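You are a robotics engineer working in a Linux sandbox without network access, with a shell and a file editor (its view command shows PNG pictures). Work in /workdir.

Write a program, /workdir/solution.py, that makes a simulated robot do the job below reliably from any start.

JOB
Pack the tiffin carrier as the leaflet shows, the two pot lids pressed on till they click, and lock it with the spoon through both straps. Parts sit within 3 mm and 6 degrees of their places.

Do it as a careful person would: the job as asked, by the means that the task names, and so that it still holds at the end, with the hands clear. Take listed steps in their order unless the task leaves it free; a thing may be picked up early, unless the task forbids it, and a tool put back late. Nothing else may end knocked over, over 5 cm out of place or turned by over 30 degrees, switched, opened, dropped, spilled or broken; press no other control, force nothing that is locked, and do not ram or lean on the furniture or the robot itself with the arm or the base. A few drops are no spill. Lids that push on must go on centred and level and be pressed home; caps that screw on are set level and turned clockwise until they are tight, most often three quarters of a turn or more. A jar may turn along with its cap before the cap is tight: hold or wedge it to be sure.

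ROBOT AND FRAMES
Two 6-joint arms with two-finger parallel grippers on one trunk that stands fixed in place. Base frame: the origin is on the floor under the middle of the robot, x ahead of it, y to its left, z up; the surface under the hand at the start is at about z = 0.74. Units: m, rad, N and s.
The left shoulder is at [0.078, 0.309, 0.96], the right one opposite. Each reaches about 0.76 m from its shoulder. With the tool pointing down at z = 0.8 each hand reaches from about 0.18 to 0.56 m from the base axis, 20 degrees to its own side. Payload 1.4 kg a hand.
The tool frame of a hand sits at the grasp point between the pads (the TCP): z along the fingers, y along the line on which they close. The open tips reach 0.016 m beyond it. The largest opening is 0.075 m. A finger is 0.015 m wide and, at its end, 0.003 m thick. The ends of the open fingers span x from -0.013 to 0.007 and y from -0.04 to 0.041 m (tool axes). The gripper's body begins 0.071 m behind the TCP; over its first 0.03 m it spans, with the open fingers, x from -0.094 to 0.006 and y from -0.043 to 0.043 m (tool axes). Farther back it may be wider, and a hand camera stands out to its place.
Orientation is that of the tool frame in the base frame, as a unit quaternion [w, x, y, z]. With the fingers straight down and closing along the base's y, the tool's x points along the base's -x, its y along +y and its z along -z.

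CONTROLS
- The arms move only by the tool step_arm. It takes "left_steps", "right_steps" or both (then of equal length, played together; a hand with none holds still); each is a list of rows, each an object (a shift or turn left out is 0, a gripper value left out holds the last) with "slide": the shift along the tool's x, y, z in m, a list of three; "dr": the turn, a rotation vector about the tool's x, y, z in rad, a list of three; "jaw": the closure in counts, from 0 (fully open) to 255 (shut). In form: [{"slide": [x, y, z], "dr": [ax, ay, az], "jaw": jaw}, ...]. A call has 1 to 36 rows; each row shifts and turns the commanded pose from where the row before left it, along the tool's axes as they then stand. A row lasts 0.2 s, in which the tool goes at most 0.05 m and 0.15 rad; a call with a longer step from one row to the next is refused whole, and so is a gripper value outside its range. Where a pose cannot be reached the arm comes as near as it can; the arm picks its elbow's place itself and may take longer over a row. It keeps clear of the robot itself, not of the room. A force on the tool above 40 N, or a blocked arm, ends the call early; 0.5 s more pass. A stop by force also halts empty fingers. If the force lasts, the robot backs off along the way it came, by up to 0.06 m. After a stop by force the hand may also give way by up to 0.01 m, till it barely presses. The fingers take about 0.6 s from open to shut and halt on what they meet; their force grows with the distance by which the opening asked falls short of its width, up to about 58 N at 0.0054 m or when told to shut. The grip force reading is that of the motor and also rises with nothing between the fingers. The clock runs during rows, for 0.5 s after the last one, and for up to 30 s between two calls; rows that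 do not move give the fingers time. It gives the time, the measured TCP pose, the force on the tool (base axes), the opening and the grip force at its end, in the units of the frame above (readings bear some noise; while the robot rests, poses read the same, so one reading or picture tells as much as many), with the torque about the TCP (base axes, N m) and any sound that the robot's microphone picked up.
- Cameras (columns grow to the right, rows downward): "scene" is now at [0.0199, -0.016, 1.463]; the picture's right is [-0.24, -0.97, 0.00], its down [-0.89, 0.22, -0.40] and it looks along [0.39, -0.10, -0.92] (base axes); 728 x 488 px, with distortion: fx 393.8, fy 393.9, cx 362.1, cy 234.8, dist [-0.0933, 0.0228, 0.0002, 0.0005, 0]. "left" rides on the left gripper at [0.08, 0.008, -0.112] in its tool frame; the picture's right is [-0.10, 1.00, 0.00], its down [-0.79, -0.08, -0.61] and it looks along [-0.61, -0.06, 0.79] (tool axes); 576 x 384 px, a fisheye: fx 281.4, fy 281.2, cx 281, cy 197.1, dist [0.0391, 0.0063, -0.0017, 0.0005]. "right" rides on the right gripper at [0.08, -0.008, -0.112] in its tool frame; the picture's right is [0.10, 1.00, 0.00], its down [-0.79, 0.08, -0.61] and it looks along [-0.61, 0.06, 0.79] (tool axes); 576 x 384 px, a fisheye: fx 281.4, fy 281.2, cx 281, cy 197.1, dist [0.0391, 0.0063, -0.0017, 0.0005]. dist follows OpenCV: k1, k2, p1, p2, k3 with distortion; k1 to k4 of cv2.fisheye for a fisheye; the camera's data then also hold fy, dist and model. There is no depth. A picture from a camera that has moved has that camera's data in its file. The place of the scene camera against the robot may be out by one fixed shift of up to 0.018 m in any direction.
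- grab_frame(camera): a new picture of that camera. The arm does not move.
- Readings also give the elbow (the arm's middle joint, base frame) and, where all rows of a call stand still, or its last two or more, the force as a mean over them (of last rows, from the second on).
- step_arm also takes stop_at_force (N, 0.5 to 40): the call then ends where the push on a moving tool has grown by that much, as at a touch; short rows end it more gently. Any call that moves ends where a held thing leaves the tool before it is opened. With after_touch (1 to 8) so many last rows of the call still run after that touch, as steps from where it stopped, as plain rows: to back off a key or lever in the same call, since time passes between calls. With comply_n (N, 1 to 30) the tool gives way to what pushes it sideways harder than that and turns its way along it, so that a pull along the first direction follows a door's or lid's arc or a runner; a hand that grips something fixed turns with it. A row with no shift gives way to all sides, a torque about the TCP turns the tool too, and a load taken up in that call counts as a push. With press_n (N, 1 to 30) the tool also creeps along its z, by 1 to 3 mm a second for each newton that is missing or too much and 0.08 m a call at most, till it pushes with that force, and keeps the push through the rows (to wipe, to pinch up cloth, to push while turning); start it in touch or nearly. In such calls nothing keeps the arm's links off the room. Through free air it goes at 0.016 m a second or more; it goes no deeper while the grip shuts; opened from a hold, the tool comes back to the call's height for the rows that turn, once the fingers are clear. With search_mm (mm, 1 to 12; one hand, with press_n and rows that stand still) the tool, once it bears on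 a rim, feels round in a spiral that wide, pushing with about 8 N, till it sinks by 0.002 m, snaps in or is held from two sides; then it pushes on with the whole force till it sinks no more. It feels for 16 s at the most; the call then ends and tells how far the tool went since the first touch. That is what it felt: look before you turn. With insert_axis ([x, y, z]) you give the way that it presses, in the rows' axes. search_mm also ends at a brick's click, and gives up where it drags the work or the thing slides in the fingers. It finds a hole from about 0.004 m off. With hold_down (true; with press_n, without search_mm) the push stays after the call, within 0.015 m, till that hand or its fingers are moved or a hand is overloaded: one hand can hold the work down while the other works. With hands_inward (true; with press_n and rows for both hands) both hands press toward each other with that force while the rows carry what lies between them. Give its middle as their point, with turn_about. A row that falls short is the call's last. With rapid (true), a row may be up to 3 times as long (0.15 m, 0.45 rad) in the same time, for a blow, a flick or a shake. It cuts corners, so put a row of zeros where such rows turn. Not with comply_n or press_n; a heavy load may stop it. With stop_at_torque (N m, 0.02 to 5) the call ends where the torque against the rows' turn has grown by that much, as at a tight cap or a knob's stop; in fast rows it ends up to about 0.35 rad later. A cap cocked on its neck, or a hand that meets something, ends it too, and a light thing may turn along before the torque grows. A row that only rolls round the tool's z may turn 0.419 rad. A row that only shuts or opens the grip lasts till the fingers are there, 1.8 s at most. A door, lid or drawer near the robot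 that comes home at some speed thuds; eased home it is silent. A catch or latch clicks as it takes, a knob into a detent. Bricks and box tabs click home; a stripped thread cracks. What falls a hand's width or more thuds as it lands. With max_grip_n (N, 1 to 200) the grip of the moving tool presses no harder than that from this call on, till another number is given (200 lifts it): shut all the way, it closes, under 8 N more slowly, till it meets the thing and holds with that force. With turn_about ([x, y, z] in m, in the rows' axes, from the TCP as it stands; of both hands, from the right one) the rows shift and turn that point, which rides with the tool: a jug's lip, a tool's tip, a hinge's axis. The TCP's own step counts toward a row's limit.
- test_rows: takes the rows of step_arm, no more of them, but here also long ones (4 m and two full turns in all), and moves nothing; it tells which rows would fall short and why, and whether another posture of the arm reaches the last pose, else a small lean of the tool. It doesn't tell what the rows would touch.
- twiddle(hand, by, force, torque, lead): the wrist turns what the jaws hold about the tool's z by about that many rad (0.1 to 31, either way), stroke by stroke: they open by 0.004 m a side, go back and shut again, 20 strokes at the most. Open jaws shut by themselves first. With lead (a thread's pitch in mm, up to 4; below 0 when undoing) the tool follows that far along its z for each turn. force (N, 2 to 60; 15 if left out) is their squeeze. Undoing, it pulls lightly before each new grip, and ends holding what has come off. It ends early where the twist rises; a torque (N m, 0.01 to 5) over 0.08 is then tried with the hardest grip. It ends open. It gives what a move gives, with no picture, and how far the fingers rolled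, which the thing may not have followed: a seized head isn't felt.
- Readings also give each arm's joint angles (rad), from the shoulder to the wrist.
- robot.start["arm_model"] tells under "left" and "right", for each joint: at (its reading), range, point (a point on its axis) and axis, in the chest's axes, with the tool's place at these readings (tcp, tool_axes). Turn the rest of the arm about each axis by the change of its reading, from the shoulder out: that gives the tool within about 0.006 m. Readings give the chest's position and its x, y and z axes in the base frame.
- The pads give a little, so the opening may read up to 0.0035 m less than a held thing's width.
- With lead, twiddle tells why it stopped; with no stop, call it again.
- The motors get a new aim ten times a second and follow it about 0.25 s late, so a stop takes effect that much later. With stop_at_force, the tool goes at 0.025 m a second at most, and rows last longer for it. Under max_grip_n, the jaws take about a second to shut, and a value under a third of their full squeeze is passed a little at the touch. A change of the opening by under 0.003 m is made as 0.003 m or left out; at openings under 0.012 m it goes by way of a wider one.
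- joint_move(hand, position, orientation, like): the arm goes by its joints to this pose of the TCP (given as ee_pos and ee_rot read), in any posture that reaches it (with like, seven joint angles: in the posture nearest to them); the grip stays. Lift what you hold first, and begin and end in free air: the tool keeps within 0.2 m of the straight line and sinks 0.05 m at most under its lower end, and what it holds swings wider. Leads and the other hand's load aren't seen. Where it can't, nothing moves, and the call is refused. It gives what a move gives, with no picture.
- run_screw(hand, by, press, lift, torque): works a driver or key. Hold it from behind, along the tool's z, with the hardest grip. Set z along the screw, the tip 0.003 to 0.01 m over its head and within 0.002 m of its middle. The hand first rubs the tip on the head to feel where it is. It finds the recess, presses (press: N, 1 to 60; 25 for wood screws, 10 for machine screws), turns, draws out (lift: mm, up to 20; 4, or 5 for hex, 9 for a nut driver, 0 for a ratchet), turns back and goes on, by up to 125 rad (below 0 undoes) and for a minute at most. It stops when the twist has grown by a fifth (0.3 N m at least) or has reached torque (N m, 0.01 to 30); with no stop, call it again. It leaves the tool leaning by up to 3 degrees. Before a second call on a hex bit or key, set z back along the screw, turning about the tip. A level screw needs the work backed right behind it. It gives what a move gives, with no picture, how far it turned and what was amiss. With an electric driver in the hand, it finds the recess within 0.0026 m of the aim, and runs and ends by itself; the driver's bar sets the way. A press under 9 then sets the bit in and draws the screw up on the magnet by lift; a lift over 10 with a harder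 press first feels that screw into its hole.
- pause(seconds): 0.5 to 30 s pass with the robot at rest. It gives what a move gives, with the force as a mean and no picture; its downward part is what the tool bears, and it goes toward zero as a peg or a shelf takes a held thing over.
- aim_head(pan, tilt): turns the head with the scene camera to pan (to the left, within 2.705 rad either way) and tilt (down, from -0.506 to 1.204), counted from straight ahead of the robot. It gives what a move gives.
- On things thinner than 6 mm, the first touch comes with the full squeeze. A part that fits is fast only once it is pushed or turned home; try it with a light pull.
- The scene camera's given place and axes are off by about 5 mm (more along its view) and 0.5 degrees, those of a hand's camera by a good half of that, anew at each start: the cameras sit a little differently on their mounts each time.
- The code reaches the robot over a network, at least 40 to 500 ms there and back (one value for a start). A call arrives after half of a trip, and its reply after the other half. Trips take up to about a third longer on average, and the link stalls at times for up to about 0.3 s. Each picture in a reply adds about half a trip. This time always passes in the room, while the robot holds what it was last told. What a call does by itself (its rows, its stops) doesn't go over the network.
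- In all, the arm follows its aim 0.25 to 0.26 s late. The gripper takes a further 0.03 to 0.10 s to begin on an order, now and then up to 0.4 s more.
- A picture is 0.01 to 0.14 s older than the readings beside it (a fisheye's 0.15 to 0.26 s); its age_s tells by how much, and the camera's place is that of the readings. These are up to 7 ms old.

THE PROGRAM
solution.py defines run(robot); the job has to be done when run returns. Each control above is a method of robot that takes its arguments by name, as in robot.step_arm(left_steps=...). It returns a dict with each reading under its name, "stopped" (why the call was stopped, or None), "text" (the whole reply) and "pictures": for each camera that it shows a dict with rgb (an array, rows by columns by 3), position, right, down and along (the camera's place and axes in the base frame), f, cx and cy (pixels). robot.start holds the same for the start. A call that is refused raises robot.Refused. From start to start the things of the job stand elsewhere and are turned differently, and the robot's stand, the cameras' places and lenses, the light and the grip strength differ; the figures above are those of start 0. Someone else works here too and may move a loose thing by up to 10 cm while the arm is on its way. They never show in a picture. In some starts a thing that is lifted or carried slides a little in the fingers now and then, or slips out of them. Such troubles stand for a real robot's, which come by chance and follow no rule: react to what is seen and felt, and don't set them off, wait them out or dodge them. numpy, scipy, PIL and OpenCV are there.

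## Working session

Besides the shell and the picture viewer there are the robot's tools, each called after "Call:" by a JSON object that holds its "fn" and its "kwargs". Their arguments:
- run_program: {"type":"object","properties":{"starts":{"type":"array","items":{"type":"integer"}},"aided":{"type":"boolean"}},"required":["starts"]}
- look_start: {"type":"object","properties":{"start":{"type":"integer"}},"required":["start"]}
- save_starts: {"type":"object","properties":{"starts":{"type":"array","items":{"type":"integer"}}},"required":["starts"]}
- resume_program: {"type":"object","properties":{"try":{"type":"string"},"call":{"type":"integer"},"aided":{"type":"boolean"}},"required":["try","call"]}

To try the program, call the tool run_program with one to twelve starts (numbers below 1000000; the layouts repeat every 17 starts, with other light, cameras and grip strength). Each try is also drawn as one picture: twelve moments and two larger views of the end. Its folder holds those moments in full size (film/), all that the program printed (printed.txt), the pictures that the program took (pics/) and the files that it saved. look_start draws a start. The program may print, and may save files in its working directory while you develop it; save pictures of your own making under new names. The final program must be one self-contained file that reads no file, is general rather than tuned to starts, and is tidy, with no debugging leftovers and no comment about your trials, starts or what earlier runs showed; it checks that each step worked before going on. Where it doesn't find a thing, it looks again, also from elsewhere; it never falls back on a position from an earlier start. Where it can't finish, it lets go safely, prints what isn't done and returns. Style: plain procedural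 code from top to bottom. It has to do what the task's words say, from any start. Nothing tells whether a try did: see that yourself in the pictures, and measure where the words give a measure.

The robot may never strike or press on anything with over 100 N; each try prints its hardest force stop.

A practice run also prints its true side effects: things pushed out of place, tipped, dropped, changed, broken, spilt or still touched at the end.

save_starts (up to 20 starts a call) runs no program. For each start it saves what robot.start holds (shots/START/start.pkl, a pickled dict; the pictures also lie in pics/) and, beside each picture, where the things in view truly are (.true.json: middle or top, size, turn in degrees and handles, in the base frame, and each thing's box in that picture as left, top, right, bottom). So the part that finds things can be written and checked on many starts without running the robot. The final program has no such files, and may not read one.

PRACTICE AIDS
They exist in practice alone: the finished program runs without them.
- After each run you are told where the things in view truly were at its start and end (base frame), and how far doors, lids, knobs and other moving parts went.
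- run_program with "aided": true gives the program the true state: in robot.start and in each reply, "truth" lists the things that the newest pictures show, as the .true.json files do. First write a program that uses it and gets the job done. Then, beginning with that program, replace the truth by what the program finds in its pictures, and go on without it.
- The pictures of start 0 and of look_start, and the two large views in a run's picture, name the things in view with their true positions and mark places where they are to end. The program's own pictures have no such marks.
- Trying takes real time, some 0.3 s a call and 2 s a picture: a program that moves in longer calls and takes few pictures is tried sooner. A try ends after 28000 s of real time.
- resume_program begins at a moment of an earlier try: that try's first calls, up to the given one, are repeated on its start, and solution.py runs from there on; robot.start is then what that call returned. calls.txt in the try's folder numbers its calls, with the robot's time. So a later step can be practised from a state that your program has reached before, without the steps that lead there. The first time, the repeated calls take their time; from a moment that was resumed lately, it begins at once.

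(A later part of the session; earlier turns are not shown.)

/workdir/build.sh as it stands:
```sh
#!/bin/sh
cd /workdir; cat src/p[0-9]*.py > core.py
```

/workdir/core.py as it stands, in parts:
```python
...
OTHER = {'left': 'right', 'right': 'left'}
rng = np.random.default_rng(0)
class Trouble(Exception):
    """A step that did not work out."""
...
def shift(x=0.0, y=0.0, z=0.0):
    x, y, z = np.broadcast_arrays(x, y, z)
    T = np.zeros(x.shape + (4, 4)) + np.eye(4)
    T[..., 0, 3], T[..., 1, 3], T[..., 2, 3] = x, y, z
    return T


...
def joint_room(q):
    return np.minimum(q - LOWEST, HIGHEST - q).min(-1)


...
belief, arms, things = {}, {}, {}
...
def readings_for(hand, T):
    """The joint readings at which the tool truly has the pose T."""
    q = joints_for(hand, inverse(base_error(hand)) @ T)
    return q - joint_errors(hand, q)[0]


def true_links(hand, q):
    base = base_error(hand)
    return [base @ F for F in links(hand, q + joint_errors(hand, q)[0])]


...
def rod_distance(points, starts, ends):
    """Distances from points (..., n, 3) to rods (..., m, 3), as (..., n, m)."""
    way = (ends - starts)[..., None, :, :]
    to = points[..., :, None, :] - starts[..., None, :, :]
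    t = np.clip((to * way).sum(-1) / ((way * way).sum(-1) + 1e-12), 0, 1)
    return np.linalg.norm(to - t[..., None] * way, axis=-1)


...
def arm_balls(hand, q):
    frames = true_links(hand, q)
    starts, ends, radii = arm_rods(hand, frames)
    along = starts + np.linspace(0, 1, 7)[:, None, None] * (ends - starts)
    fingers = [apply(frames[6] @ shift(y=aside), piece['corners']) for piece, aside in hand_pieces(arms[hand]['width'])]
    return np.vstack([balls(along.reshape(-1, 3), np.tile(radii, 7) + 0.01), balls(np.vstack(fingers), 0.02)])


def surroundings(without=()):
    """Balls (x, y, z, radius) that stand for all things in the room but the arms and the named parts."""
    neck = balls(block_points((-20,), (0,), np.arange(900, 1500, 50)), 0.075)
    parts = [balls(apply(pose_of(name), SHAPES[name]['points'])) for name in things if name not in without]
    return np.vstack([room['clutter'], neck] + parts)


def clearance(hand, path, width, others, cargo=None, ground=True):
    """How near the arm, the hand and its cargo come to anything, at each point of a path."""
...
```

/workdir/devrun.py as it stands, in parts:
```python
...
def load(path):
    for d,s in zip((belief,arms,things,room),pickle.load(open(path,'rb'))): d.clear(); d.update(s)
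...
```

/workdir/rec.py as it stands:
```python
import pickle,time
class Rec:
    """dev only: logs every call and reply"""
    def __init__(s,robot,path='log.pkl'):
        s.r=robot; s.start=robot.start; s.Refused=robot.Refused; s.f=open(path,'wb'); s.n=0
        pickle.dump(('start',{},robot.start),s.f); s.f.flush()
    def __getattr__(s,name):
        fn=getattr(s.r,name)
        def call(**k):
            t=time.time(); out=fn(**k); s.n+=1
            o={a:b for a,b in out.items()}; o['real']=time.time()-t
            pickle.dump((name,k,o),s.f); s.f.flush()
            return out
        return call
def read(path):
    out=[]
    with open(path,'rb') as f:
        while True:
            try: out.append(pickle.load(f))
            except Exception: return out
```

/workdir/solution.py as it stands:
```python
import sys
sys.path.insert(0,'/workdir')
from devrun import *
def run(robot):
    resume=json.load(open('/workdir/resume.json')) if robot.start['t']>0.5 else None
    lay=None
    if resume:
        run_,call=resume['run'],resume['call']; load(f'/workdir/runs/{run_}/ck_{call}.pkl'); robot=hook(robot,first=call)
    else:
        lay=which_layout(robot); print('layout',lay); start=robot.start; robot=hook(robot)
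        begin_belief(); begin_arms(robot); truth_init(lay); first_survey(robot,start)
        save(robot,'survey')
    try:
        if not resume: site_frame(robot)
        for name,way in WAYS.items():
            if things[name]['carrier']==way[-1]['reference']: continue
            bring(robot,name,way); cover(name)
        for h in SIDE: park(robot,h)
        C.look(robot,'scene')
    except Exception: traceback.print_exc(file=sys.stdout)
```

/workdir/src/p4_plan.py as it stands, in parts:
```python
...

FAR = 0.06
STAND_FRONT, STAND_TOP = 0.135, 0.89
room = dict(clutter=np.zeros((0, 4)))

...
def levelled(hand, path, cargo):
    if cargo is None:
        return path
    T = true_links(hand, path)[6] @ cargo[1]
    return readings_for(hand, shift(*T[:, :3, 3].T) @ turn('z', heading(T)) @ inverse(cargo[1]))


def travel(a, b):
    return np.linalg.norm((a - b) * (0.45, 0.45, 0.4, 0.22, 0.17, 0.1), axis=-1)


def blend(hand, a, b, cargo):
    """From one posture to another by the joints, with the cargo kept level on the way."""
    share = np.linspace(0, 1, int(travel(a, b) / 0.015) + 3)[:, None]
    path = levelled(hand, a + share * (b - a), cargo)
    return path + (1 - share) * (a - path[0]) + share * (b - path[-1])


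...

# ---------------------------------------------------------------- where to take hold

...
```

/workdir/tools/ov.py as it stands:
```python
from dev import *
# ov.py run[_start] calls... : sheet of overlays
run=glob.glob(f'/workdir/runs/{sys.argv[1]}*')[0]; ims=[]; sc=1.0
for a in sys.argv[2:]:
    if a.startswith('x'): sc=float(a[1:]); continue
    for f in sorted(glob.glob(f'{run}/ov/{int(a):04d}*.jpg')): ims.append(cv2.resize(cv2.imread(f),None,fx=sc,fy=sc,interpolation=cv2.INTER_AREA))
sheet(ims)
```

```bash
cd /workdir; cat > /tmp/dbg.py <<'EOF'
import sys; sys.argv=['x','15']
sys.path.insert(0,'/workdir')
import devrun, core as C, numpy as np
from core import *
r0=C.route
def route(hand,start,goal,width,cargo=None,margin=0.022):
    try: return r0(hand,start,goal,width,cargo,margin)
    except Trouble:
        others=np.vstack([surroundings(cargo[:1] if cargo else ()), arm_balls(OTHER[hand], arms[OTHER[hand]]['q'])])
        ends=np.array([start,goal]); print('DBG',ends.round(2).tolist(),joint_room(ends)*1e3,clearance(hand,ends,width,others,cargo)*1e3,clearance(hand,ends,width,others)*1e3,[T[:3,3]*1e3 for T in true_links(hand,ends)[6]@cargo[1]],file=sys.stderr)
        import pickle; pickle.dump(((belief,arms,things,room),(hand,start,goal,width,cargo)),open('/tmp/route.pkl','wb')); raise
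C.route=route
exec(open('/workdir/tools/fake.py').read())
EOF
OMP_NUM_THREADS=1 python /tmp/dbg.py 2>&1 >/dev/null | tail
```

```text
DBG [[0.58, 1.02, 0.69, 1.13, 1.39, -0.54], [0.22, 0.31, 1.4, 1.16, 1.55, -0.09]] [347.7 372.3] [28.  13.2] [28. 60.] [array([458.6,  23.6, 827.2]), array([ 410. , -170.9,  940. ])]
```

```bash
cd /workdir; python - <<'EOF'
s=open('src/p4_plan.py').read()
a=s.index("def route("); b=s.index("# ---------------------------------------------------------------- where to take hold")
s=s[:a]+'''def route(hand, start, goal, width, cargo=None):
    """A free path between two postures: the shortest over waypoints above them and strewn between."""
    others = np.vstack([surroundings(cargo[:1] if cargo else ()), arm_balls(OTHER[hand], arms[OTHER[hand]]['q'])])
    nodes = ends = np.array([start, goal])
    tight = clearance(hand, ends, width, others, cargo)
    tools = true_links(hand, ends)[6]

    def slack(path, margin):
        away = np.linalg.norm(true_links(hand, path)[6][:, None, :3, 3] - tools[:, :3, 3], axis=-1)
        wanted = np.minimum(margin, (tight - 0.003 + 8 * margin * np.maximum(away - 0.015, 0)).min(1))
        return np.minimum(0.2 * (joint_room(path) - min(0.03, joint_room(ends).min() - 0.01)),
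                          clearance(hand, path, width, others, cargo) - wanted)

    for count, margin in ((30, 0.024), (120, 0.022), (200, 0.016), (200, 0.01)):
        rise = np.repeat(np.arange(0.03, 0.3, 0.03), 2)
        above = readings_for(hand, shift(z=rise) @ np.tile(tools, (len(rise) // 2, 1, 1)))
        between = start + rng.uniform(-0.1, 1.1, (count, 6)).mean(1, keepdims=True) * (goal - start)
        between = np.where(rng.random((count, 1)) < 0.5, between, ends[rng.integers(2, size=count)])
        offsets = rng.normal((-0.03, 0, 0.08), (0.06, 0.06, 0.09), (count, 3))
        strewn = readings_for(hand, shift(*offsets.T) @ true_links(hand, between + rng.normal(0, 0.15, (count, 6)))[6])
        fresh = levelled(hand, np.vstack([above, strewn]), cargo)
        nodes = np.vstack([nodes, fresh[slack(fresh, margin) > 0]])
        cost, legs, scaled = travel(nodes[:, None], nodes) + 0.03, {}, nodes * LEVERS
        for _ in range(30 + count // 2):
            before = dijkstra(cost, indices=0, return_predecessors=True)[1]
            if before[1] < 0:
                break
            chain = [1]
            while chain[0] != 0:
                chain.insert(0, before[chain[0]])
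            for i, j in zip(chain, chain[1:]):
                if (i, j) not in legs:
                    legs[i, j] = blend(hand, nodes[i], nodes[j], cargo)
                    free = slack(legs[i, j], margin)
                    if free.min() < 0 or np.abs(np.diff(legs[i, j], axis=0)).max() > 0.35:
                        worst = scaled[i] + np.argmin(free) / (len(free) - 1) * (scaled[j] - scaled[i])
                        cost[rod_distance(worst[None], scaled[:, None], scaled[None])[:, 0] < -1.5 * free.min()] = np.inf
                        cost[i, j] = cost[j, i] = np.inf
                        break
            else:
                return np.vstack([start[None]] + [legs[pair][1:] for pair in zip(chain, chain[1:])])
    raise Trouble(f'no free way for the {hand} hand')


'''+s[b:]
s=s.replace("return np.linalg.norm((a - b) * (0.45, 0.45, 0.4, 0.22, 0.17, 0.1), axis=-1)","return np.linalg.norm((a - b) * LEVERS, axis=-1)")
s=s.replace("FAR = 0.06\n","FAR = 0.06\nLEVERS = np.array([0.45, 0.45, 0.4, 0.22, 0.17, 0.1])\n")
open('src/p4_plan.py','w').write(s)
EOF
./build.sh; cat > /tmp/r.py <<'EOF'
import sys; sys.path.insert(0,'/workdir')
from devrun import *
st,a=pickle.load(open('/tmp/route.pkl','rb'))
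for d,s in zip((belief,arms,things,room),st): d.clear(); d.update(s)
for k in range(6):
    t=time.time(); p=route(*a); print(len(p),round(time.time()-t,1),travel(p[1:],p[:-1]).sum().round(2),(true_links(a[0],p)[6]@a[4][1])[:,2,3].max().round(3))
EOF
OMP_NUM_THREADS=1 python /tmp/r.py
```

```text
50 0.5 0.7 0.992
62 0.4 0.89 1.0
63 0.5 0.91 1.001
48 0.4 0.71 1.0
72 0.3 0.99 1.0
49 0.6 0.68 0.994
```

Call:
{"fn": "run_program", "kwargs": {"starts": [15,12]}}

```text
start 15: the program ran to its end; ended at 453 s after 253 calls; force stops 0; side effects: tf chapati is still touched; picture: runs/013_start15/film.png
truly, at the start (base frame, m): tiffin frame middle [0.41, -0.107, 0.854], turned -89.0 degrees; rice tier middle [0.499, 0.051, 0.765], turned -82.0 degrees; inner lid middle [0.342, -0.262, 0.747], turned -84.0 degrees; curry tier middle [0.547, 0.224, 0.765], turned 147.0 degrees; inner lid middle [0.448, -0.412, 0.747], turned -99.0 degrees; chapati tier middle [0.325, 0.088, 0.765], turned -88.0 degrees; inner lid middle [0.525, -0.255, 0.747], turned -75.0 degrees; empty tier middle [0.298, 0.243, 0.765], turned -86.0 degrees; green chutney pot middle [0.405, 0.313, 0.753], turned -127.0 degrees; red pickle pot middle [0.478, 0.368, 0.753], turned 135.0 degrees; top lid middle [0.466, -0.548, 0.75], turned -97.0 degrees; carrying handle middle [0.268, -0.071, 0.764], turned -94.0 degrees; locking spoon middle [0.624, -0.439, 0.756], turned -126.0 degrees; green pot lid middle [0.241, -0.38, 0.745], turned 113.0 degrees; red pot lid middle [0.211, -0.206, 0.745], turned 174.0 degrees
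truly, at the end (base frame, m): tiffin frame middle [0.368, -0.129, 0.854], turned -140.0 degrees; rice tier middle [0.367, -0.129, 0.77], turned -140.0 degrees; inner lid middle [0.368, -0.129, 0.78], turned 48.0 degrees; curry tier middle [0.368, -0.128, 0.815], turned 40.0 degrees; inner lid middle [0.369, -0.127, 0.825], turned -127.0 degrees; chapati tier middle [0.369, -0.13, 0.963], turned -148.0 degrees; inner lid middle [0.525, -0.255, 0.747], turned -75.0 degrees; empty tier middle [0.298, 0.243, 0.765], turned -86.0 degrees; green chutney pot middle [0.405, 0.313, 0.753], turned -127.0 degrees; red pickle pot middle [0.478, 0.368, 0.753], turned 135.0 degrees; top lid middle [0.466, -0.548, 0.75], turned -97.0 degrees; carrying handle middle [0.268, -0.071, 0.764], turned -94.0 degrees; locking spoon middle [0.624, -0.439, 0.756], turned -126.0 degrees; green pot lid middle [0.241, -0.38, 0.745], turned 113.0 degrees; red pot lid middle [0.211, -0.206, 0.745], turned 174.0 degrees; tiffin leaflet middle [0.719, -0.1, 0.873], turned -90.0 degrees
7/0
  arrive[241] chapati tier @frame 0,198: [-2.2 0.1 0.7 -0.3 0.3 -0.4] +-[0.4 0.4 0.4 0.2 0.2]
  aligned[241] chapati tier @frame 0,198: [-2.2 0.1 0.7 -0.3 0.3 -0.4] +-[0.4 0.4 0.4 0.2 0.2]
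   m[242] t=440 r rows 8 miss [-2 -23 -15 5 -2 4] bias [1 2 0 -1 7 -2] w 3.8 F [1.9 1.2 4.6]
   p[243] right char:0.81/13 curr:0.99/1 inn2:0.80/0 frae:0.75/2 gret!:0.67/0
  BLOCKED[243] chapati tier @frame 0,180: [-2.8 0.3 12.7 -0.2 0.6 -0.5] +-[0.4 0.4 0.4 0.2 0.2]
   m[244] t=442 r rows 6 miss [-1 1 -5 4 -0 -4] bias [1 2 0 -1 6 -1] w 3.8 F [-1.8 -0.9 -3.4]
   p[245] right char:0.89/3 curr:0.95/1 inn2:0.80/0 frae:0.77/1 gret!:0.66/0
  arrive[245] chapati tier @frame 0,198: [0.3 0.9 0.2 0.3 -0.0 0.1] +-[0.4 0.3 0.4 0.2 0.2]
  aligned[245] chapati tier @frame 0,198: [0.3 0.9 0.2 0.3 -0.0 0.1] +-[0.4 0.3 0.4 0.2 0.2]
   m[246] t=445 r rows 8 miss [0 -12 -24 9 2 -5] bias [1 1 2 -2 6 -0] w 3.8 F [1.6 -0.7 5.5]
   p[247] right char:0.83/5 curr:1.00/1 inn2:0.82/0 frae:0.73/1 gret!:0.64/0
  BLOCKED[247] chapati tier @frame 0,180: [-3.5 1.9 11.0 0.2 1.3 0.3] +-[0.4 0.3 0.4 0.2 0.2]
   m[248] t=447 r rows 7 miss [1 -3 4 -5 -2 2] bias [1 1 2 -2 5 -0] w 3.8 F [-3.0 -2.0 -3.8]
   p[249] right char:0.92/4 curr:1.00/1 inn2:0.84/0 frae:0.75/3 gret!:0.74/0
  arrive[249] chapati tier @frame 0,198: [-1.0 -0.4 -0.3 0.1 0.4 -0.5] +-[0.4 0.3 0.4 0.2 0.2]
  aligned[249] chapati tier @frame 0,198: [-1.0 -0.4 -0.3 0.1 0.4 -0.5] +-[0.4 0.3 0.4 0.2 0.2]
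   m[250] t=450 r rows 8 miss [1 -14 -23 15 -3 5] bias [0 2 0 -0 6 -1] w 3.8 F [1.9 -1.0 7.6]
   p[251] right char:0.81/18 curr:0.97/1 inn2:0.80/0 frae:0.73/1 gret!:0.61/0 redt!:0.67/0
  BLOCKED[251] chapati tier @frame 0,180: [-2.3 -1.0 12.4 -0.5 -0.0 -0.5] +-[0.4 0.3 0.4 0.2 0.2]
   m[252] t=453 r rows 6 miss [-1 -1 -1 -1 -4 5] bias [0 2 0 -0 5 -1] w 3.8 F [0.2 0.4 -2.6]
   p[253] right char:0.82/10 curr:1.00/1 inn2:0.74/0 frae:0.73/2 gret!:0.69/0
TROUBLE the chapati tier is held up on its way
Traceback (most recent call last):
  File "solution.py", line 17, in run
    bring(robot,name,way); cover(name)
    ~~~~~^^^^^^^^^^^^^^^^
  File "/workdir/core.py", line 1488, in bring
    put(robot, hand, name, leg['way'], leg['end'])
    ~~~^^^^^^^^^^^^^^^^^^^^^^^^^^^^^^^^^^^^^^^^^^^
  File "/workdir/core.py", line 1432, in put
    follow(robot, hand, name, way)
    ~~~~~~^^^^^^^^^^^^^^^^^^^^^^^^
  File "/workdir/core.py", line 1422, in follow
    raise Trouble(f'the {name} is held up on its way')
core.Trouble: the chapati tier is held up on its way

start 12: the program ran to its end; ended at 607 s after 424 calls; force stops 0; side effects: urn gauge was pushed out of place; urn block was pushed out of place; urn gauge is still touched; picture: runs/013_start12/film.png
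truly, at the start (base frame, m): tiffin frame middle [0.424, -0.16, 0.854], turned -97.0 degrees; rice tier middle [0.494, -0.006, 0.765], turned -94.0 degrees; inner lid middle [0.248, -0.329, 0.747], turned -173.0 degrees; curry tier middle [0.567, 0.172, 0.765], turned -116.0 degrees; inner lid middle [0.412, -0.447, 0.747], turned -84.0 degrees; chapati tier middle [0.307, 0.014, 0.765], turned -93.0 degrees; inner lid middle [0.5, -0.315, 0.747], turned -96.0 degrees; empty tier middle [0.312, 0.181, 0.765], turned -96.0 degrees; green chutney pot middle [0.197, 0.211, 0.753], turned 7.0 degrees; red pickle pot middle [0.473, 0.321, 0.753], turned -23.0 degrees; top lid middle [0.328, -0.618, 0.75], turned 29.0 degrees; carrying handle middle [0.284, -0.147, 0.764], turned -99.0 degrees; locking spoon middle [0.526, -0.502, 0.756], turned -107.0 degrees; green pot lid middle [0.231, -0.442, 0.745], turned 72.0 degrees; red pot lid middle [0.541, -0.199, 0.745], turned 178.0 degrees; tiffin leaflet middle [0.7, -0.223, 0.873], turned -95.0 degrees
truly, at the end (base frame, m): tiffin frame middle [0.482, -0.416, 0.864], turned 91.0 degrees; rice tier middle [0.386, -0.145, 0.765], turned -138.0 degrees; curry tier middle [0.387, -0.145, 0.81], turned -139.0 degrees; inner lid middle [0.429, -0.522, 0.747], turned -92.0 degrees; chapati tier middle [0.388, -0.144, 0.855], turned -140.0 degrees; inner lid middle [0.476, -0.372, 0.747], turned -108.0 degrees; empty tier middle [0.388, -0.144, 0.9], turned -140.0 degrees; green chutney pot middle [0.197, 0.211, 0.753], turned 7.0 degrees; top lid middle [0.328, -0.618, 0.75], turned 29.0 degrees; carrying handle middle [0.284, -0.147, 0.764], turned -99.0 degrees; locking spoon middle [0.526, -0.502, 0.756], turned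 -107.0 degrees; green pot lid middle [0.231, -0.442, 0.745], turned 72.0 degrees; gauge tube middle [0.314, 0.0, 0.812], turned -127.0 degrees
t=590 l rows 4 miss [1 -24 -1 26 0 2] bias [-1 6 -5 8 0 1] w 3.4 F [-1.2 3.1 7.4]
   p[404] left redt!:0.00/0
  down[404] red pot @table 288,0: [-1.7 1.4 7.3 1.4 1.6 0.0] +-[3.3 3.2 3.3 3.5 3.6]
   m[405] t=592 l rows 3 miss [2 -28 -0 28 2 1] bias [-1 5 -4 8 0 1] w 3.4 F [-2.8 1.6 7.7]
   p[406] left redt!:0.00/0
  down[406] red pot @table 288,0: [-1.6 1.1 7.3 1.4 1.5 0.0] +-[3.3 3.3 3.4 3.5 3.7]
   m[407] t=594 l rows 6 miss [-2 4 4 1 -2 0] bias [-1 5 -4 7 0 1] w 3.4 F [0.4 0.6 -1.3]
   p[408] left redt!:0.00/0
   m[409] t=595 l rows 3 miss [4 -4 -2 7 2 2] bias [-1 3 -5 6 0 1] w 3.4 F [2.0 -3.3 -1.9]
   p[410] left frae!:0.00/0 redt!:0.00/0
  aligned[410] red pot @table 290,45: [-2.5 -1.4 1.1 0.1 -0.1 -0.0] +-[3.4 3.3 3.5 3.6 3.7]
   m[411] t=597 l rows 4 miss [-0 -23 -3 15 0 1] bias [-3 5 -4 2 -1 1] w 3.4 F [-1.5 2.2 7.5]
   p[412] left redt!:0.00/0
  down[412] red pot @table 288,0: [0.7 -1.7 7.6 1.4 1.3 0.0] +-[3.4 3.4 3.5 3.6 3.8]
   m[413] t=598 l rows 3 miss [1 -21 -15 31 -0 1] bias [-3 5 -3 1 -1 1] w 3.4 F [1.1 -0.9 8.6]
   p[414] left redt!:0.00/0
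  down[414] red pot @table 288,0: [0.6 -2.1 7.3 0.5 0.4 0.0] +-[3.5 3.4 3.5 3.7 3.8]
   m[415] t=600 l rows 6 miss [-0 9 -4 2 -1 0] bias [-3 5 -3 1 -1 1] w 3.4 F [0.7 0.4 -1.9]
   p[416] left redt!:0.00/0
   m[417] t=601 l rows 3 miss [2 -3 1 -2 -1 1] bias [-2 2 -2 0 -1 1] w 3.4 F [-0.6 0.3 -1.5]
   p[418] left frae!:0.00/1 redt!:0.00/0
  aligned[418] red pot @table 290,45: [-1.6 -0.9 0.1 -0.3 -0.1 0.0] +-[3.5 3.5 3.6 3.7 3.9]
   m[419] t=603 l rows 4 miss [3 -22 -6 20 0 4] bias [-3 3 -2 1 -1 -0] w 3.4 F [-1.4 1.9 8.5]
   p[420] left redt!:0.00/0
  down[420] red pot @table 290,0: [-0.1 -2.3 6.9 1.3 1.2 0.0] +-[3.6 3.5 3.6 3.8 3.9]
   m[421] t=604 l rows 3 miss [-0 -21 -11 25 -4 8] bias [-3 3 -2 1 -1 -0] w 3.4 F [-0.2 -0.8 7.6]
   p[422] left redt!:0.00/0
  down[422] red pot @table 290,0: [0.1 -2.2 7.0 1.6 1.5 0.0] +-[3.6 3.6 3.7 3.8 3.9]
   m[423] t=606 l rows 6 miss [2 -3 6 -4 -0 2] bias [-3 3 -2 1 -1 -0] w 3.4 F [0.3 -1.2 -0.6]
   p[424] left redt!:0.00/0
TROUBLE the red pot does not go in
Traceback (most recent call last):
  File "solution.py", line 17, in run
    bring(robot,name,way); cover(name)
    ~~~~~^^^^^^^^^^^^^^^^
  File "/workdir/core.py", line 1488, in bring
    put(robot, hand, name, leg['way'], leg['end'])
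    ~~~^^^^^^^^^^^^^^^^^^^^^^^^^^^^^^^^^^^^^^^^^^^
  File "/workdir/core.py", line 1444, in put
    raise Trouble(f'the {name} does not go in')
core.Trouble: the red pot does not go in
```

```bash
cd /workdir; grep -vE "^   m\[" runs/013_start12/printed.txt | cut -c1-130 | sed -n '1,40p' | grep -vE "arrive"; grep -nE "=====|TROUBLE|BLOCKED|in hand" runs/013_start12/printed.txt | cut -c1-130
```

```text
layout 12
   p[2] left frae:0.92/3 gret!:0.62/1 gred!:0.75/0
   p[2] right frae:0.83/6 ricr:1.00/12 spon:0.98/8 empr:0.95/10
   p[4] left frae:0.81/0
   p[6] left frae:0.86/0
   p[9] right frae:0.88/8
   p[11] right hane!:0.23/1 frae:0.92/20 topd:1.00/11
 == checkpoint survey at call 12
===== frame right 0.3 lean 16 [ 60.5  -2.5 193.7] direct [ 386.3 -147.9]
   p[14] right frae:0.81/4
   p[16] right frae:0.89/2
   p[18] right frae:0.94/6
   p[21] right frae:0.96/1
   p[23] right frae:0.96/1
   p[26] right char!:1.00/0 frae:0.94/1
  in hand [ 1.4 -1.5 -0.2  0.1 -0.4 -1.2]
   p[28] right frae:0.80/1
   p[30] right frae:0.81/0
  aligned[30] frame @table 386,68: [1.5 -1.6 -2.2 -0.3 -0.2 -0.1] +-[0.4 0.4 0.4 0.1 0.1]
 == checkpoint frame_hover at call 30
  aligned[30] frame @table 386,68: [1.5 -1.6 -2.2 -0.3 -0.2 -0.1] +-[0.4 0.4 0.4 0.1 0.1]
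   p[32] right frae:0.89/0
  down[32] frame @table 386,0: [4.5 -2.0 3.9 -0.2 0.1 -1.3] +-[0.3 0.4 0.4 0.1 0.1]
   p[34] right frae:0.83/1
  down[34] frame @table 386,0: [3.3 -1.4 1.0 -0.2 -0.2 -0.3] +-[0.3 0.4 0.4 0.1 0.1]
   p[38] right frae:0.90/1
  left[38] frame @table 386,0: [3.2 -1.4 0.8 -0.2 -0.1 -0.3] +-[0.3 0.4 0.5 0.1 0.1]
   p[40] right frae:0.76/1
  left[40] frame @table 386,0: [3.1 -1.5 0.6 -0.2 -0.1 -0.3] +-[0.3 0.3 0.4 0.1 0.1]
 == checkpoint frame_done at call 40
===== rice tier right 0.7 lean 0 [-22.5  50.4  51. ] direct [ 383.1 -148.7]
   p[42] right frae!:0.07/0
   p[44] right frae!:0.03/0
   p[46] right frae!:0.00/0
   p[48] right frae!:0.03/2 ricr:0.95/8
   p[51] right frae!:0.03/2 ricr:0.93/0
  in hand [ 4.3  2.9  1.6 -0.5 -0.2 -0.3]
   p[54] right ricr:0.86/0 frae!:0.00/1 inn3!:0.12/1
15:===== frame right 0.3 lean 16 [ 60.5  -2.5 193.7] direct [ 386.3 -147.9]
30:  in hand [ 1.4 -1.5 -0.2  0.1 -0.4 -1.2]
54:===== rice tier right 0.7 lean 0 [-22.5  50.4  51. ] direct [ 383.1 -148.7]
66:  in hand [ 4.3  2.9  1.6 -0.5 -0.2 -0.3]
107:===== inner lid 1 right 0.6 lean 8 [ 1.3  0.  20.9] direct [ 385.4 -145.3]
119:  in hand [ 1.   0.1 -0.2  0.1  0.  -0.1]
148:===== curry tier left 0.1 lean 8 [-1.3 55.2 50.9] between [460.  40.]
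161:  in hand [ 1.4 -0.4  0.6 -0.7  1.2  1.5]
183:===== curry tier right 0.1 lean 16 [13.9 53.5 50.7] direct [ 385.6 -146. ]
196:  in hand [ 0.7  1.1  0.  -0.4 -1.4 -1.1]
239:===== inner lid 2 right 0.5 lean 8 [ 1.3  0.  20.9] direct [ 386.4 -146.5]
255:  in hand [ -4.2   0.8 -10.4   0.1   0.5   0.1]
290:===== chapati tier right 0.1 lean 16 [13.9 53.5 50.7] direct [ 386.4 -146.4]
302:  in hand [-1.5  0.7  1.5 -0.3  0.  -2.7]
342:===== inner lid 3 right 0.5 lean 16 [-2.5  0.  20.7] direct [ 388.  -146.3]
359:  in hand [-0.4  0.4  0.2  0.4  0.  -0.1]
389:===== empty tier right 0.1 lean 16 [-13.9  53.5  50.7] direct [ 387.6 -145.2]
401:  in hand [ 1.4  0.4  3.2 -1.1 -0.2  1.6]
457:===== red pot left 0.3 lean 8 [-1.3  0.  30.9] between [290.  40.]
478:  in hand [-15.    4.3 -20.5  -0.9   2.8   0.8]
594:TROUBLE the red pot does not go in
```

View /workdir/runs/013_start12/film.png

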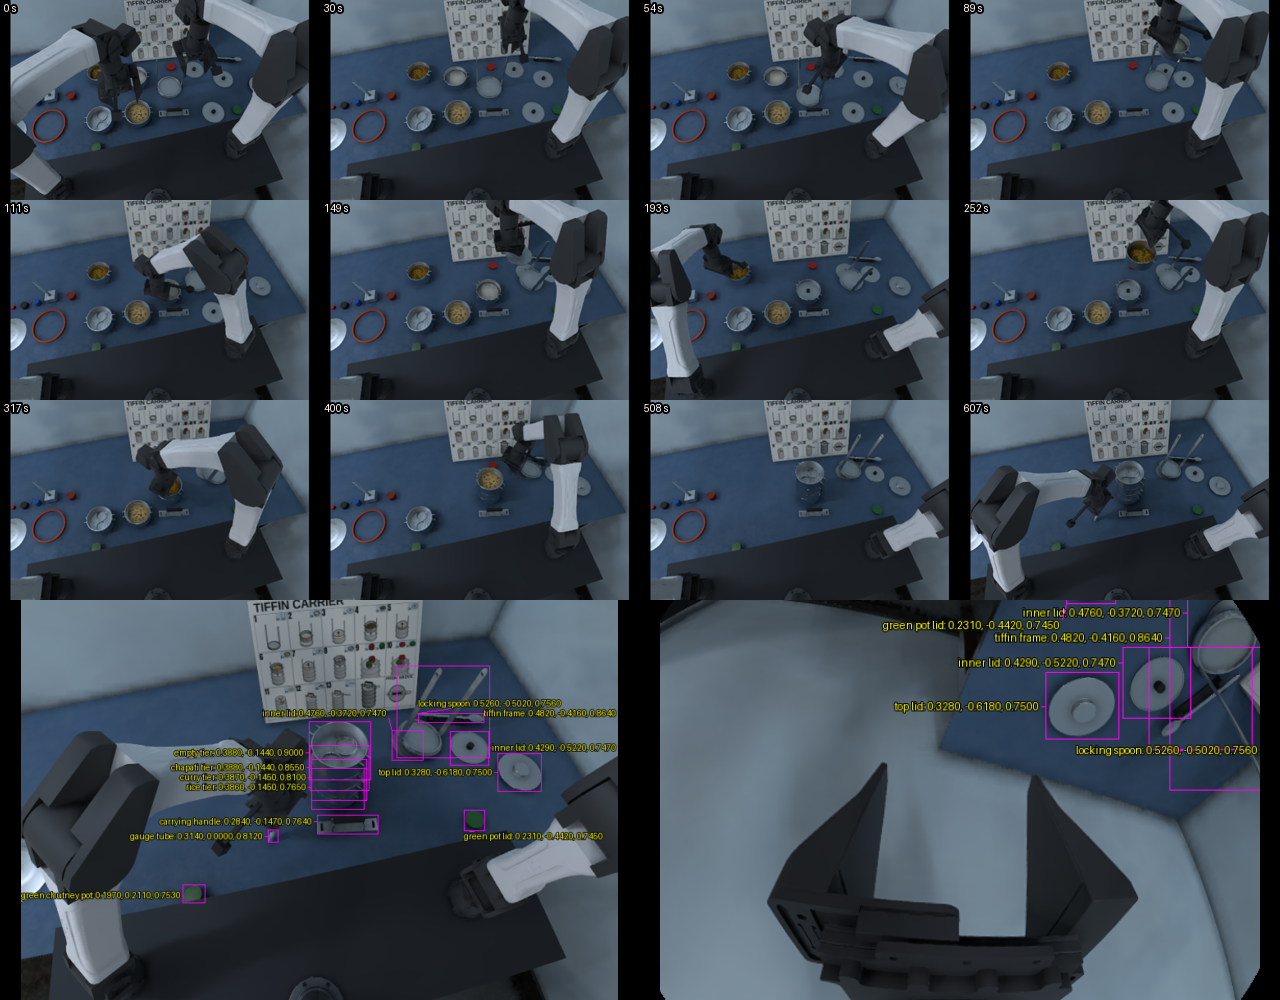

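```bash
cd /workdir; sed -n '457,478p' runs/013_start12/printed.txt | cut -c1-130; cd tools; python - <<'EOF'
import re
t=open('/workdir/runs/013_start12/printed.txt').read().split('===== red pot')[1]
print(re.findall(r'p\[(\d+)\]',t)[:5])
import subprocess; subprocess.run(['python','ov.py','013_start12','40','42','44']+re.findall(r'p\[(\d+)\]',t)[:3]+['x0.66'])
EOF
```

```text
===== red pot left 0.3 lean 8 [-1.3  0.  30.9] between [290.  40.]
   m[323] t=508 r rows 29 miss [-9 8 5 3 -5 -10] bias [-0 10 -8 5 1 -2] w 74.8 F [0.8 -1.8 1.4]
   m[324] t=513 l rows 24 miss [-0 -1 -4 5 6 -2] bias [-1 -1 -4 2 -0 -1] w 49.0 F [-3.2 -0.2 1.6]
   p[325] left 
   m[326] t=516 l rows 8 miss [1 -2 2 -12 -17 -1] bias [-1 -0 -2 0 -3 -0] w 49.1 F [0.1 -0.4 2.0]
   p[327] left 
   m[328] t=517 l rows 3 miss [1 0 -1 -11 -23 0] bias [-1 0 -3 3 0 0] w 49.1 F [0.1 -1.0 1.2]
   m[329] t=518 l rows 3 miss [5 -0 -0 -12 -13 -2] bias [-1 0 -2 3 0 0] w 49.1 F [0.9 -0.6 1.0]
   m[330] t=519 l rows 3 miss [4 -1 1 -13 -12 2] bias [-3 0 -2 7 5 0] w 49.1 F [2.1 -1.5 0.1]
   p[331] left 
   m[332] t=521 l rows 7 miss [5 -36 -15 11 -16 -3] bias [-5 0 -2 11 9 0] w 49.3 F [0.6 -3.6 8.7]
   p[333] left 
   m[334] t=523 l rows 3 miss [7 -37 -9 2 -14 0] bias [-5 0 -2 10 8 0] w 49.5 F [-3.6 -2.7 8.0]
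   m[335] t=524 l rows 3 miss [12 -39 -5 -3 -2 2] bias [-5 0 -2 9 7 0] w 49.5 F [-2.4 -3.5 8.2]
   m[336] t=525 l rows 3 miss [11 -28 -24 13 -3 0] bias [-4 0 -2 8 7 0] w 49.4 F [1.4 -2.8 8.7]
   p[337] left 
   m[338] t=531 l rows 3 miss [16 -41 -18 5 19 1] bias [-4 0 -2 8 6 0] w 27.8 F [-1.7 -3.6 11.6]
   p[339] left redt:0.92/0
   m[340] t=533 l rows 6 miss [-4 -16 -5 18 42 -3] bias [-4 0 -2 8 6 0] w 12.3 F [3.9 0.8 2.4]
   m[341] t=536 l rows 9 miss [-7 5 2 17 25 -4] bias [-4 0 -1 7 6 0] w 3.4 F [0.6 0.6 -1.5]
   p[342] left redt!:0.09/0
  in hand [-15.    4.3 -20.5  -0.9   2.8   0.8]
['325', '327', '331', '333', '337']
```

View /workdir/view/a.png

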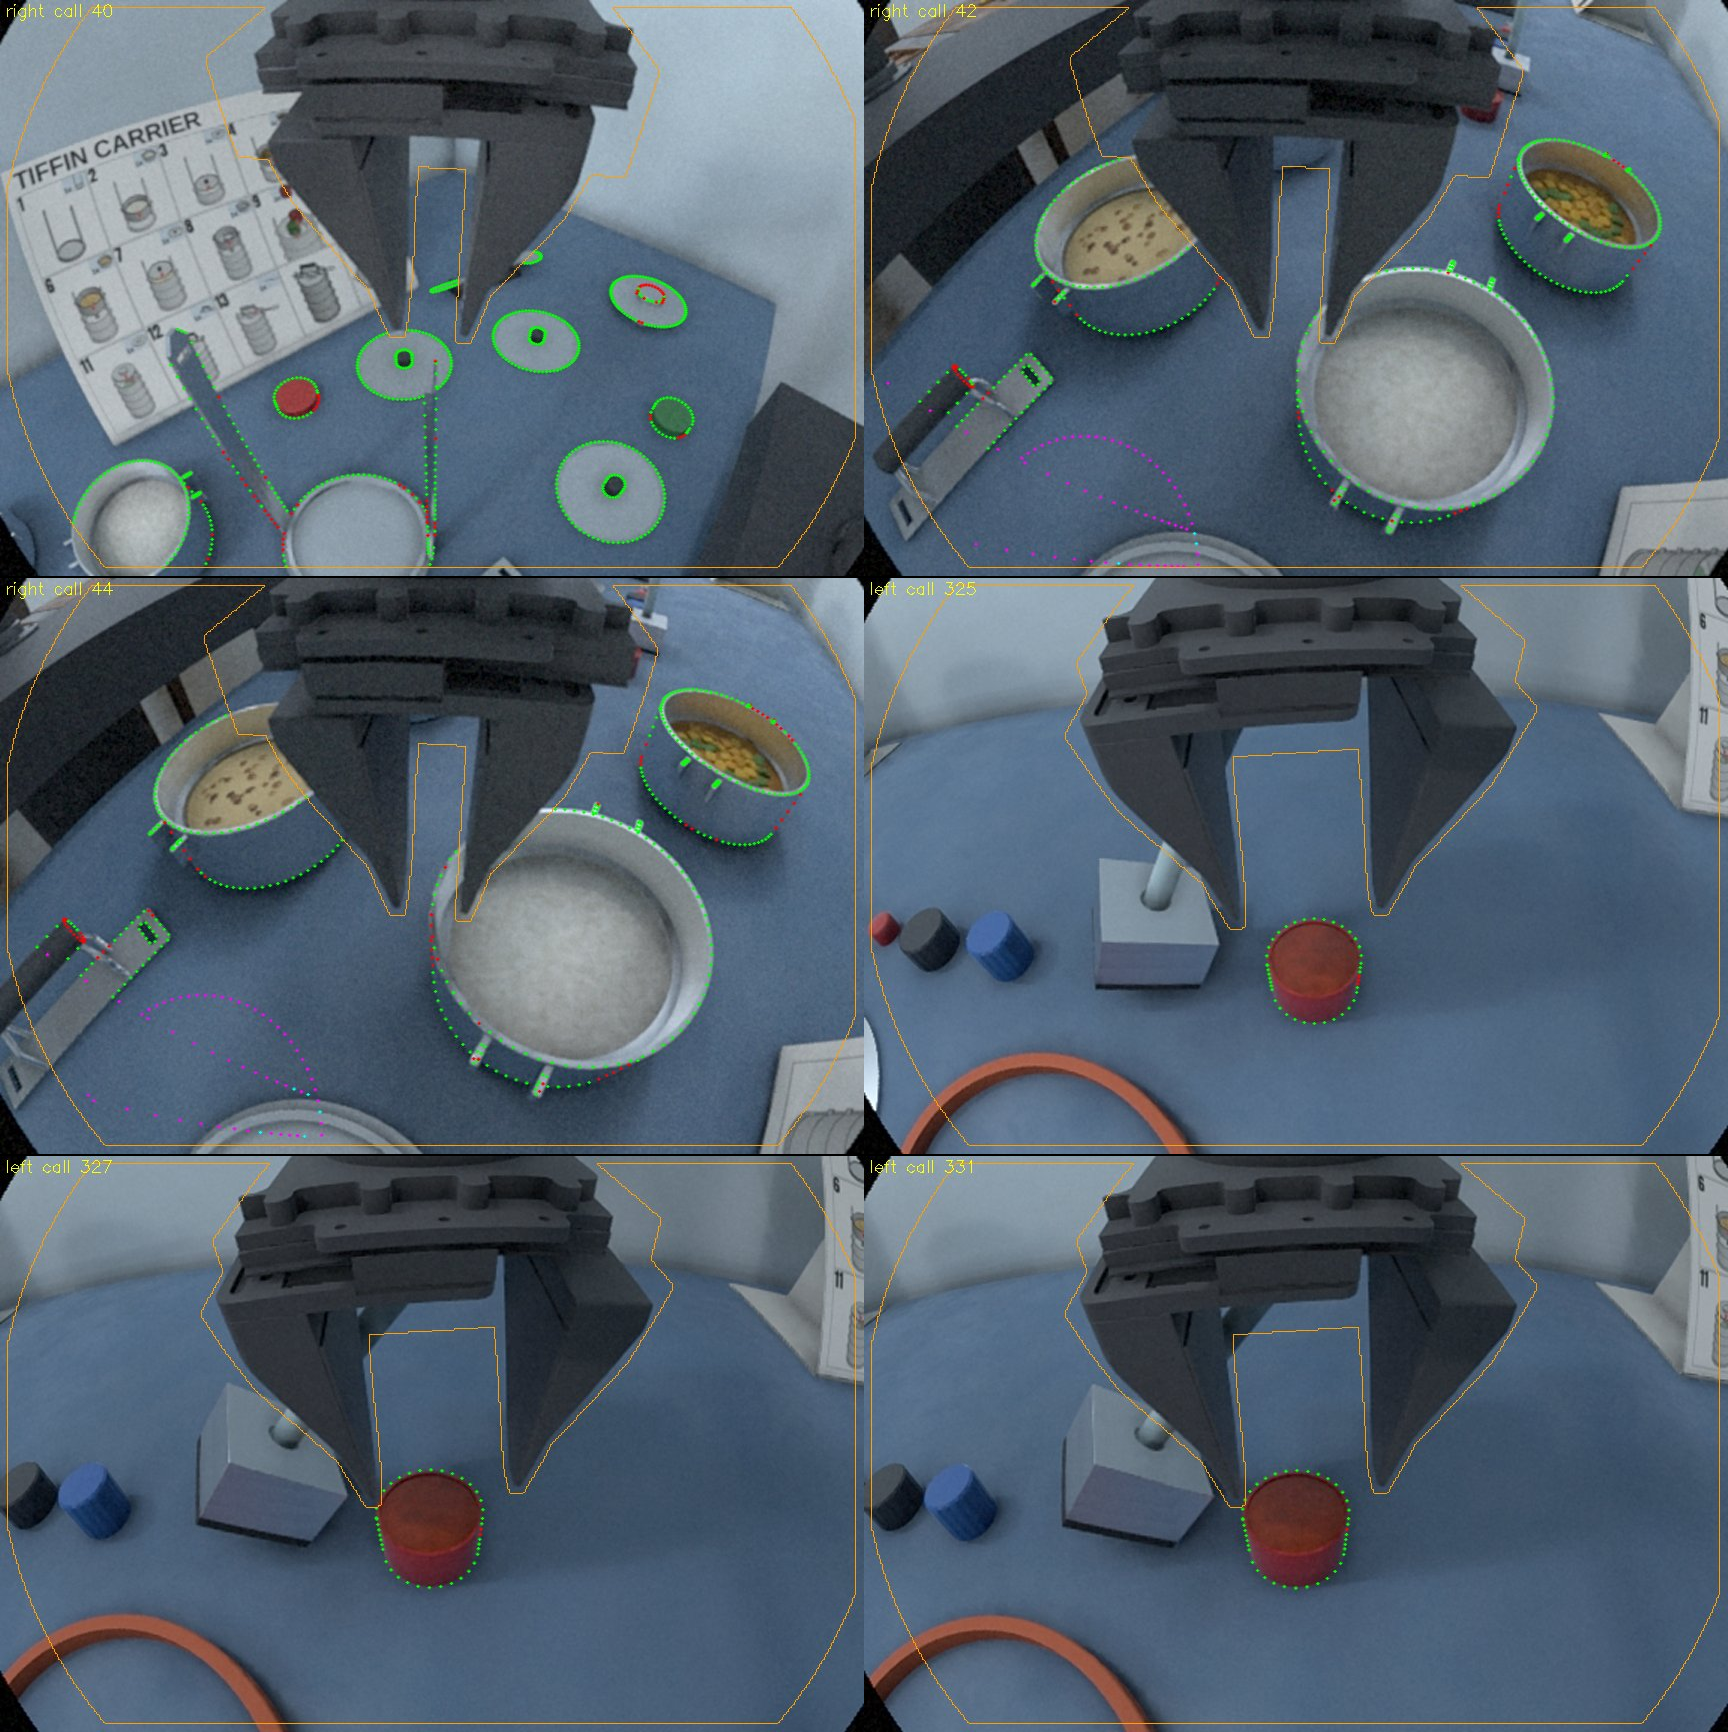

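```bash
cd /workdir; awk '/===== chapati tier right/{f=1} f' runs/013_start15/printed.txt | grep -v "^   m" | cut -c1-130 | head -14; cd tools; python - <<'EOF'
import re
t=open('/workdir/runs/013_start15/printed.txt').read().split('===== chapati')[1]
p=re.findall(r'p\[(\d+)\]',t); print(p)
import subprocess; subprocess.run(['python','ov.py','013_start15',p[0],p[3],p[4],'251','x1.0'])
EOF
```

```text
===== chapati tier right 0.1 lean 16 [13.9 53.5 50.7] direct [ 367.9 -129. ]
   p[205] right gret!:0.67/0
   p[207] right gret!:0.11/0
   p[209] right 
   p[211] right 
   p[213] right char:0.87/1
TROUBLE the right hand was stopped: stopped in row 5 (right hand): the held thing left the tool; the commanded pose is now the mea
   p[219] right 
===== chapati tier right 0.1 lean 16 [13.9 53.5 50.7] direct [ 367.9 -129. ]
   p[221] right gret!:0.67/0
   p[223] right gret!:0.12/0
   p[225] right 
   p[227] right char:0.87/2
   p[230] right char:0.87/0
['205', '207', '209', '211', '213', '219']
```

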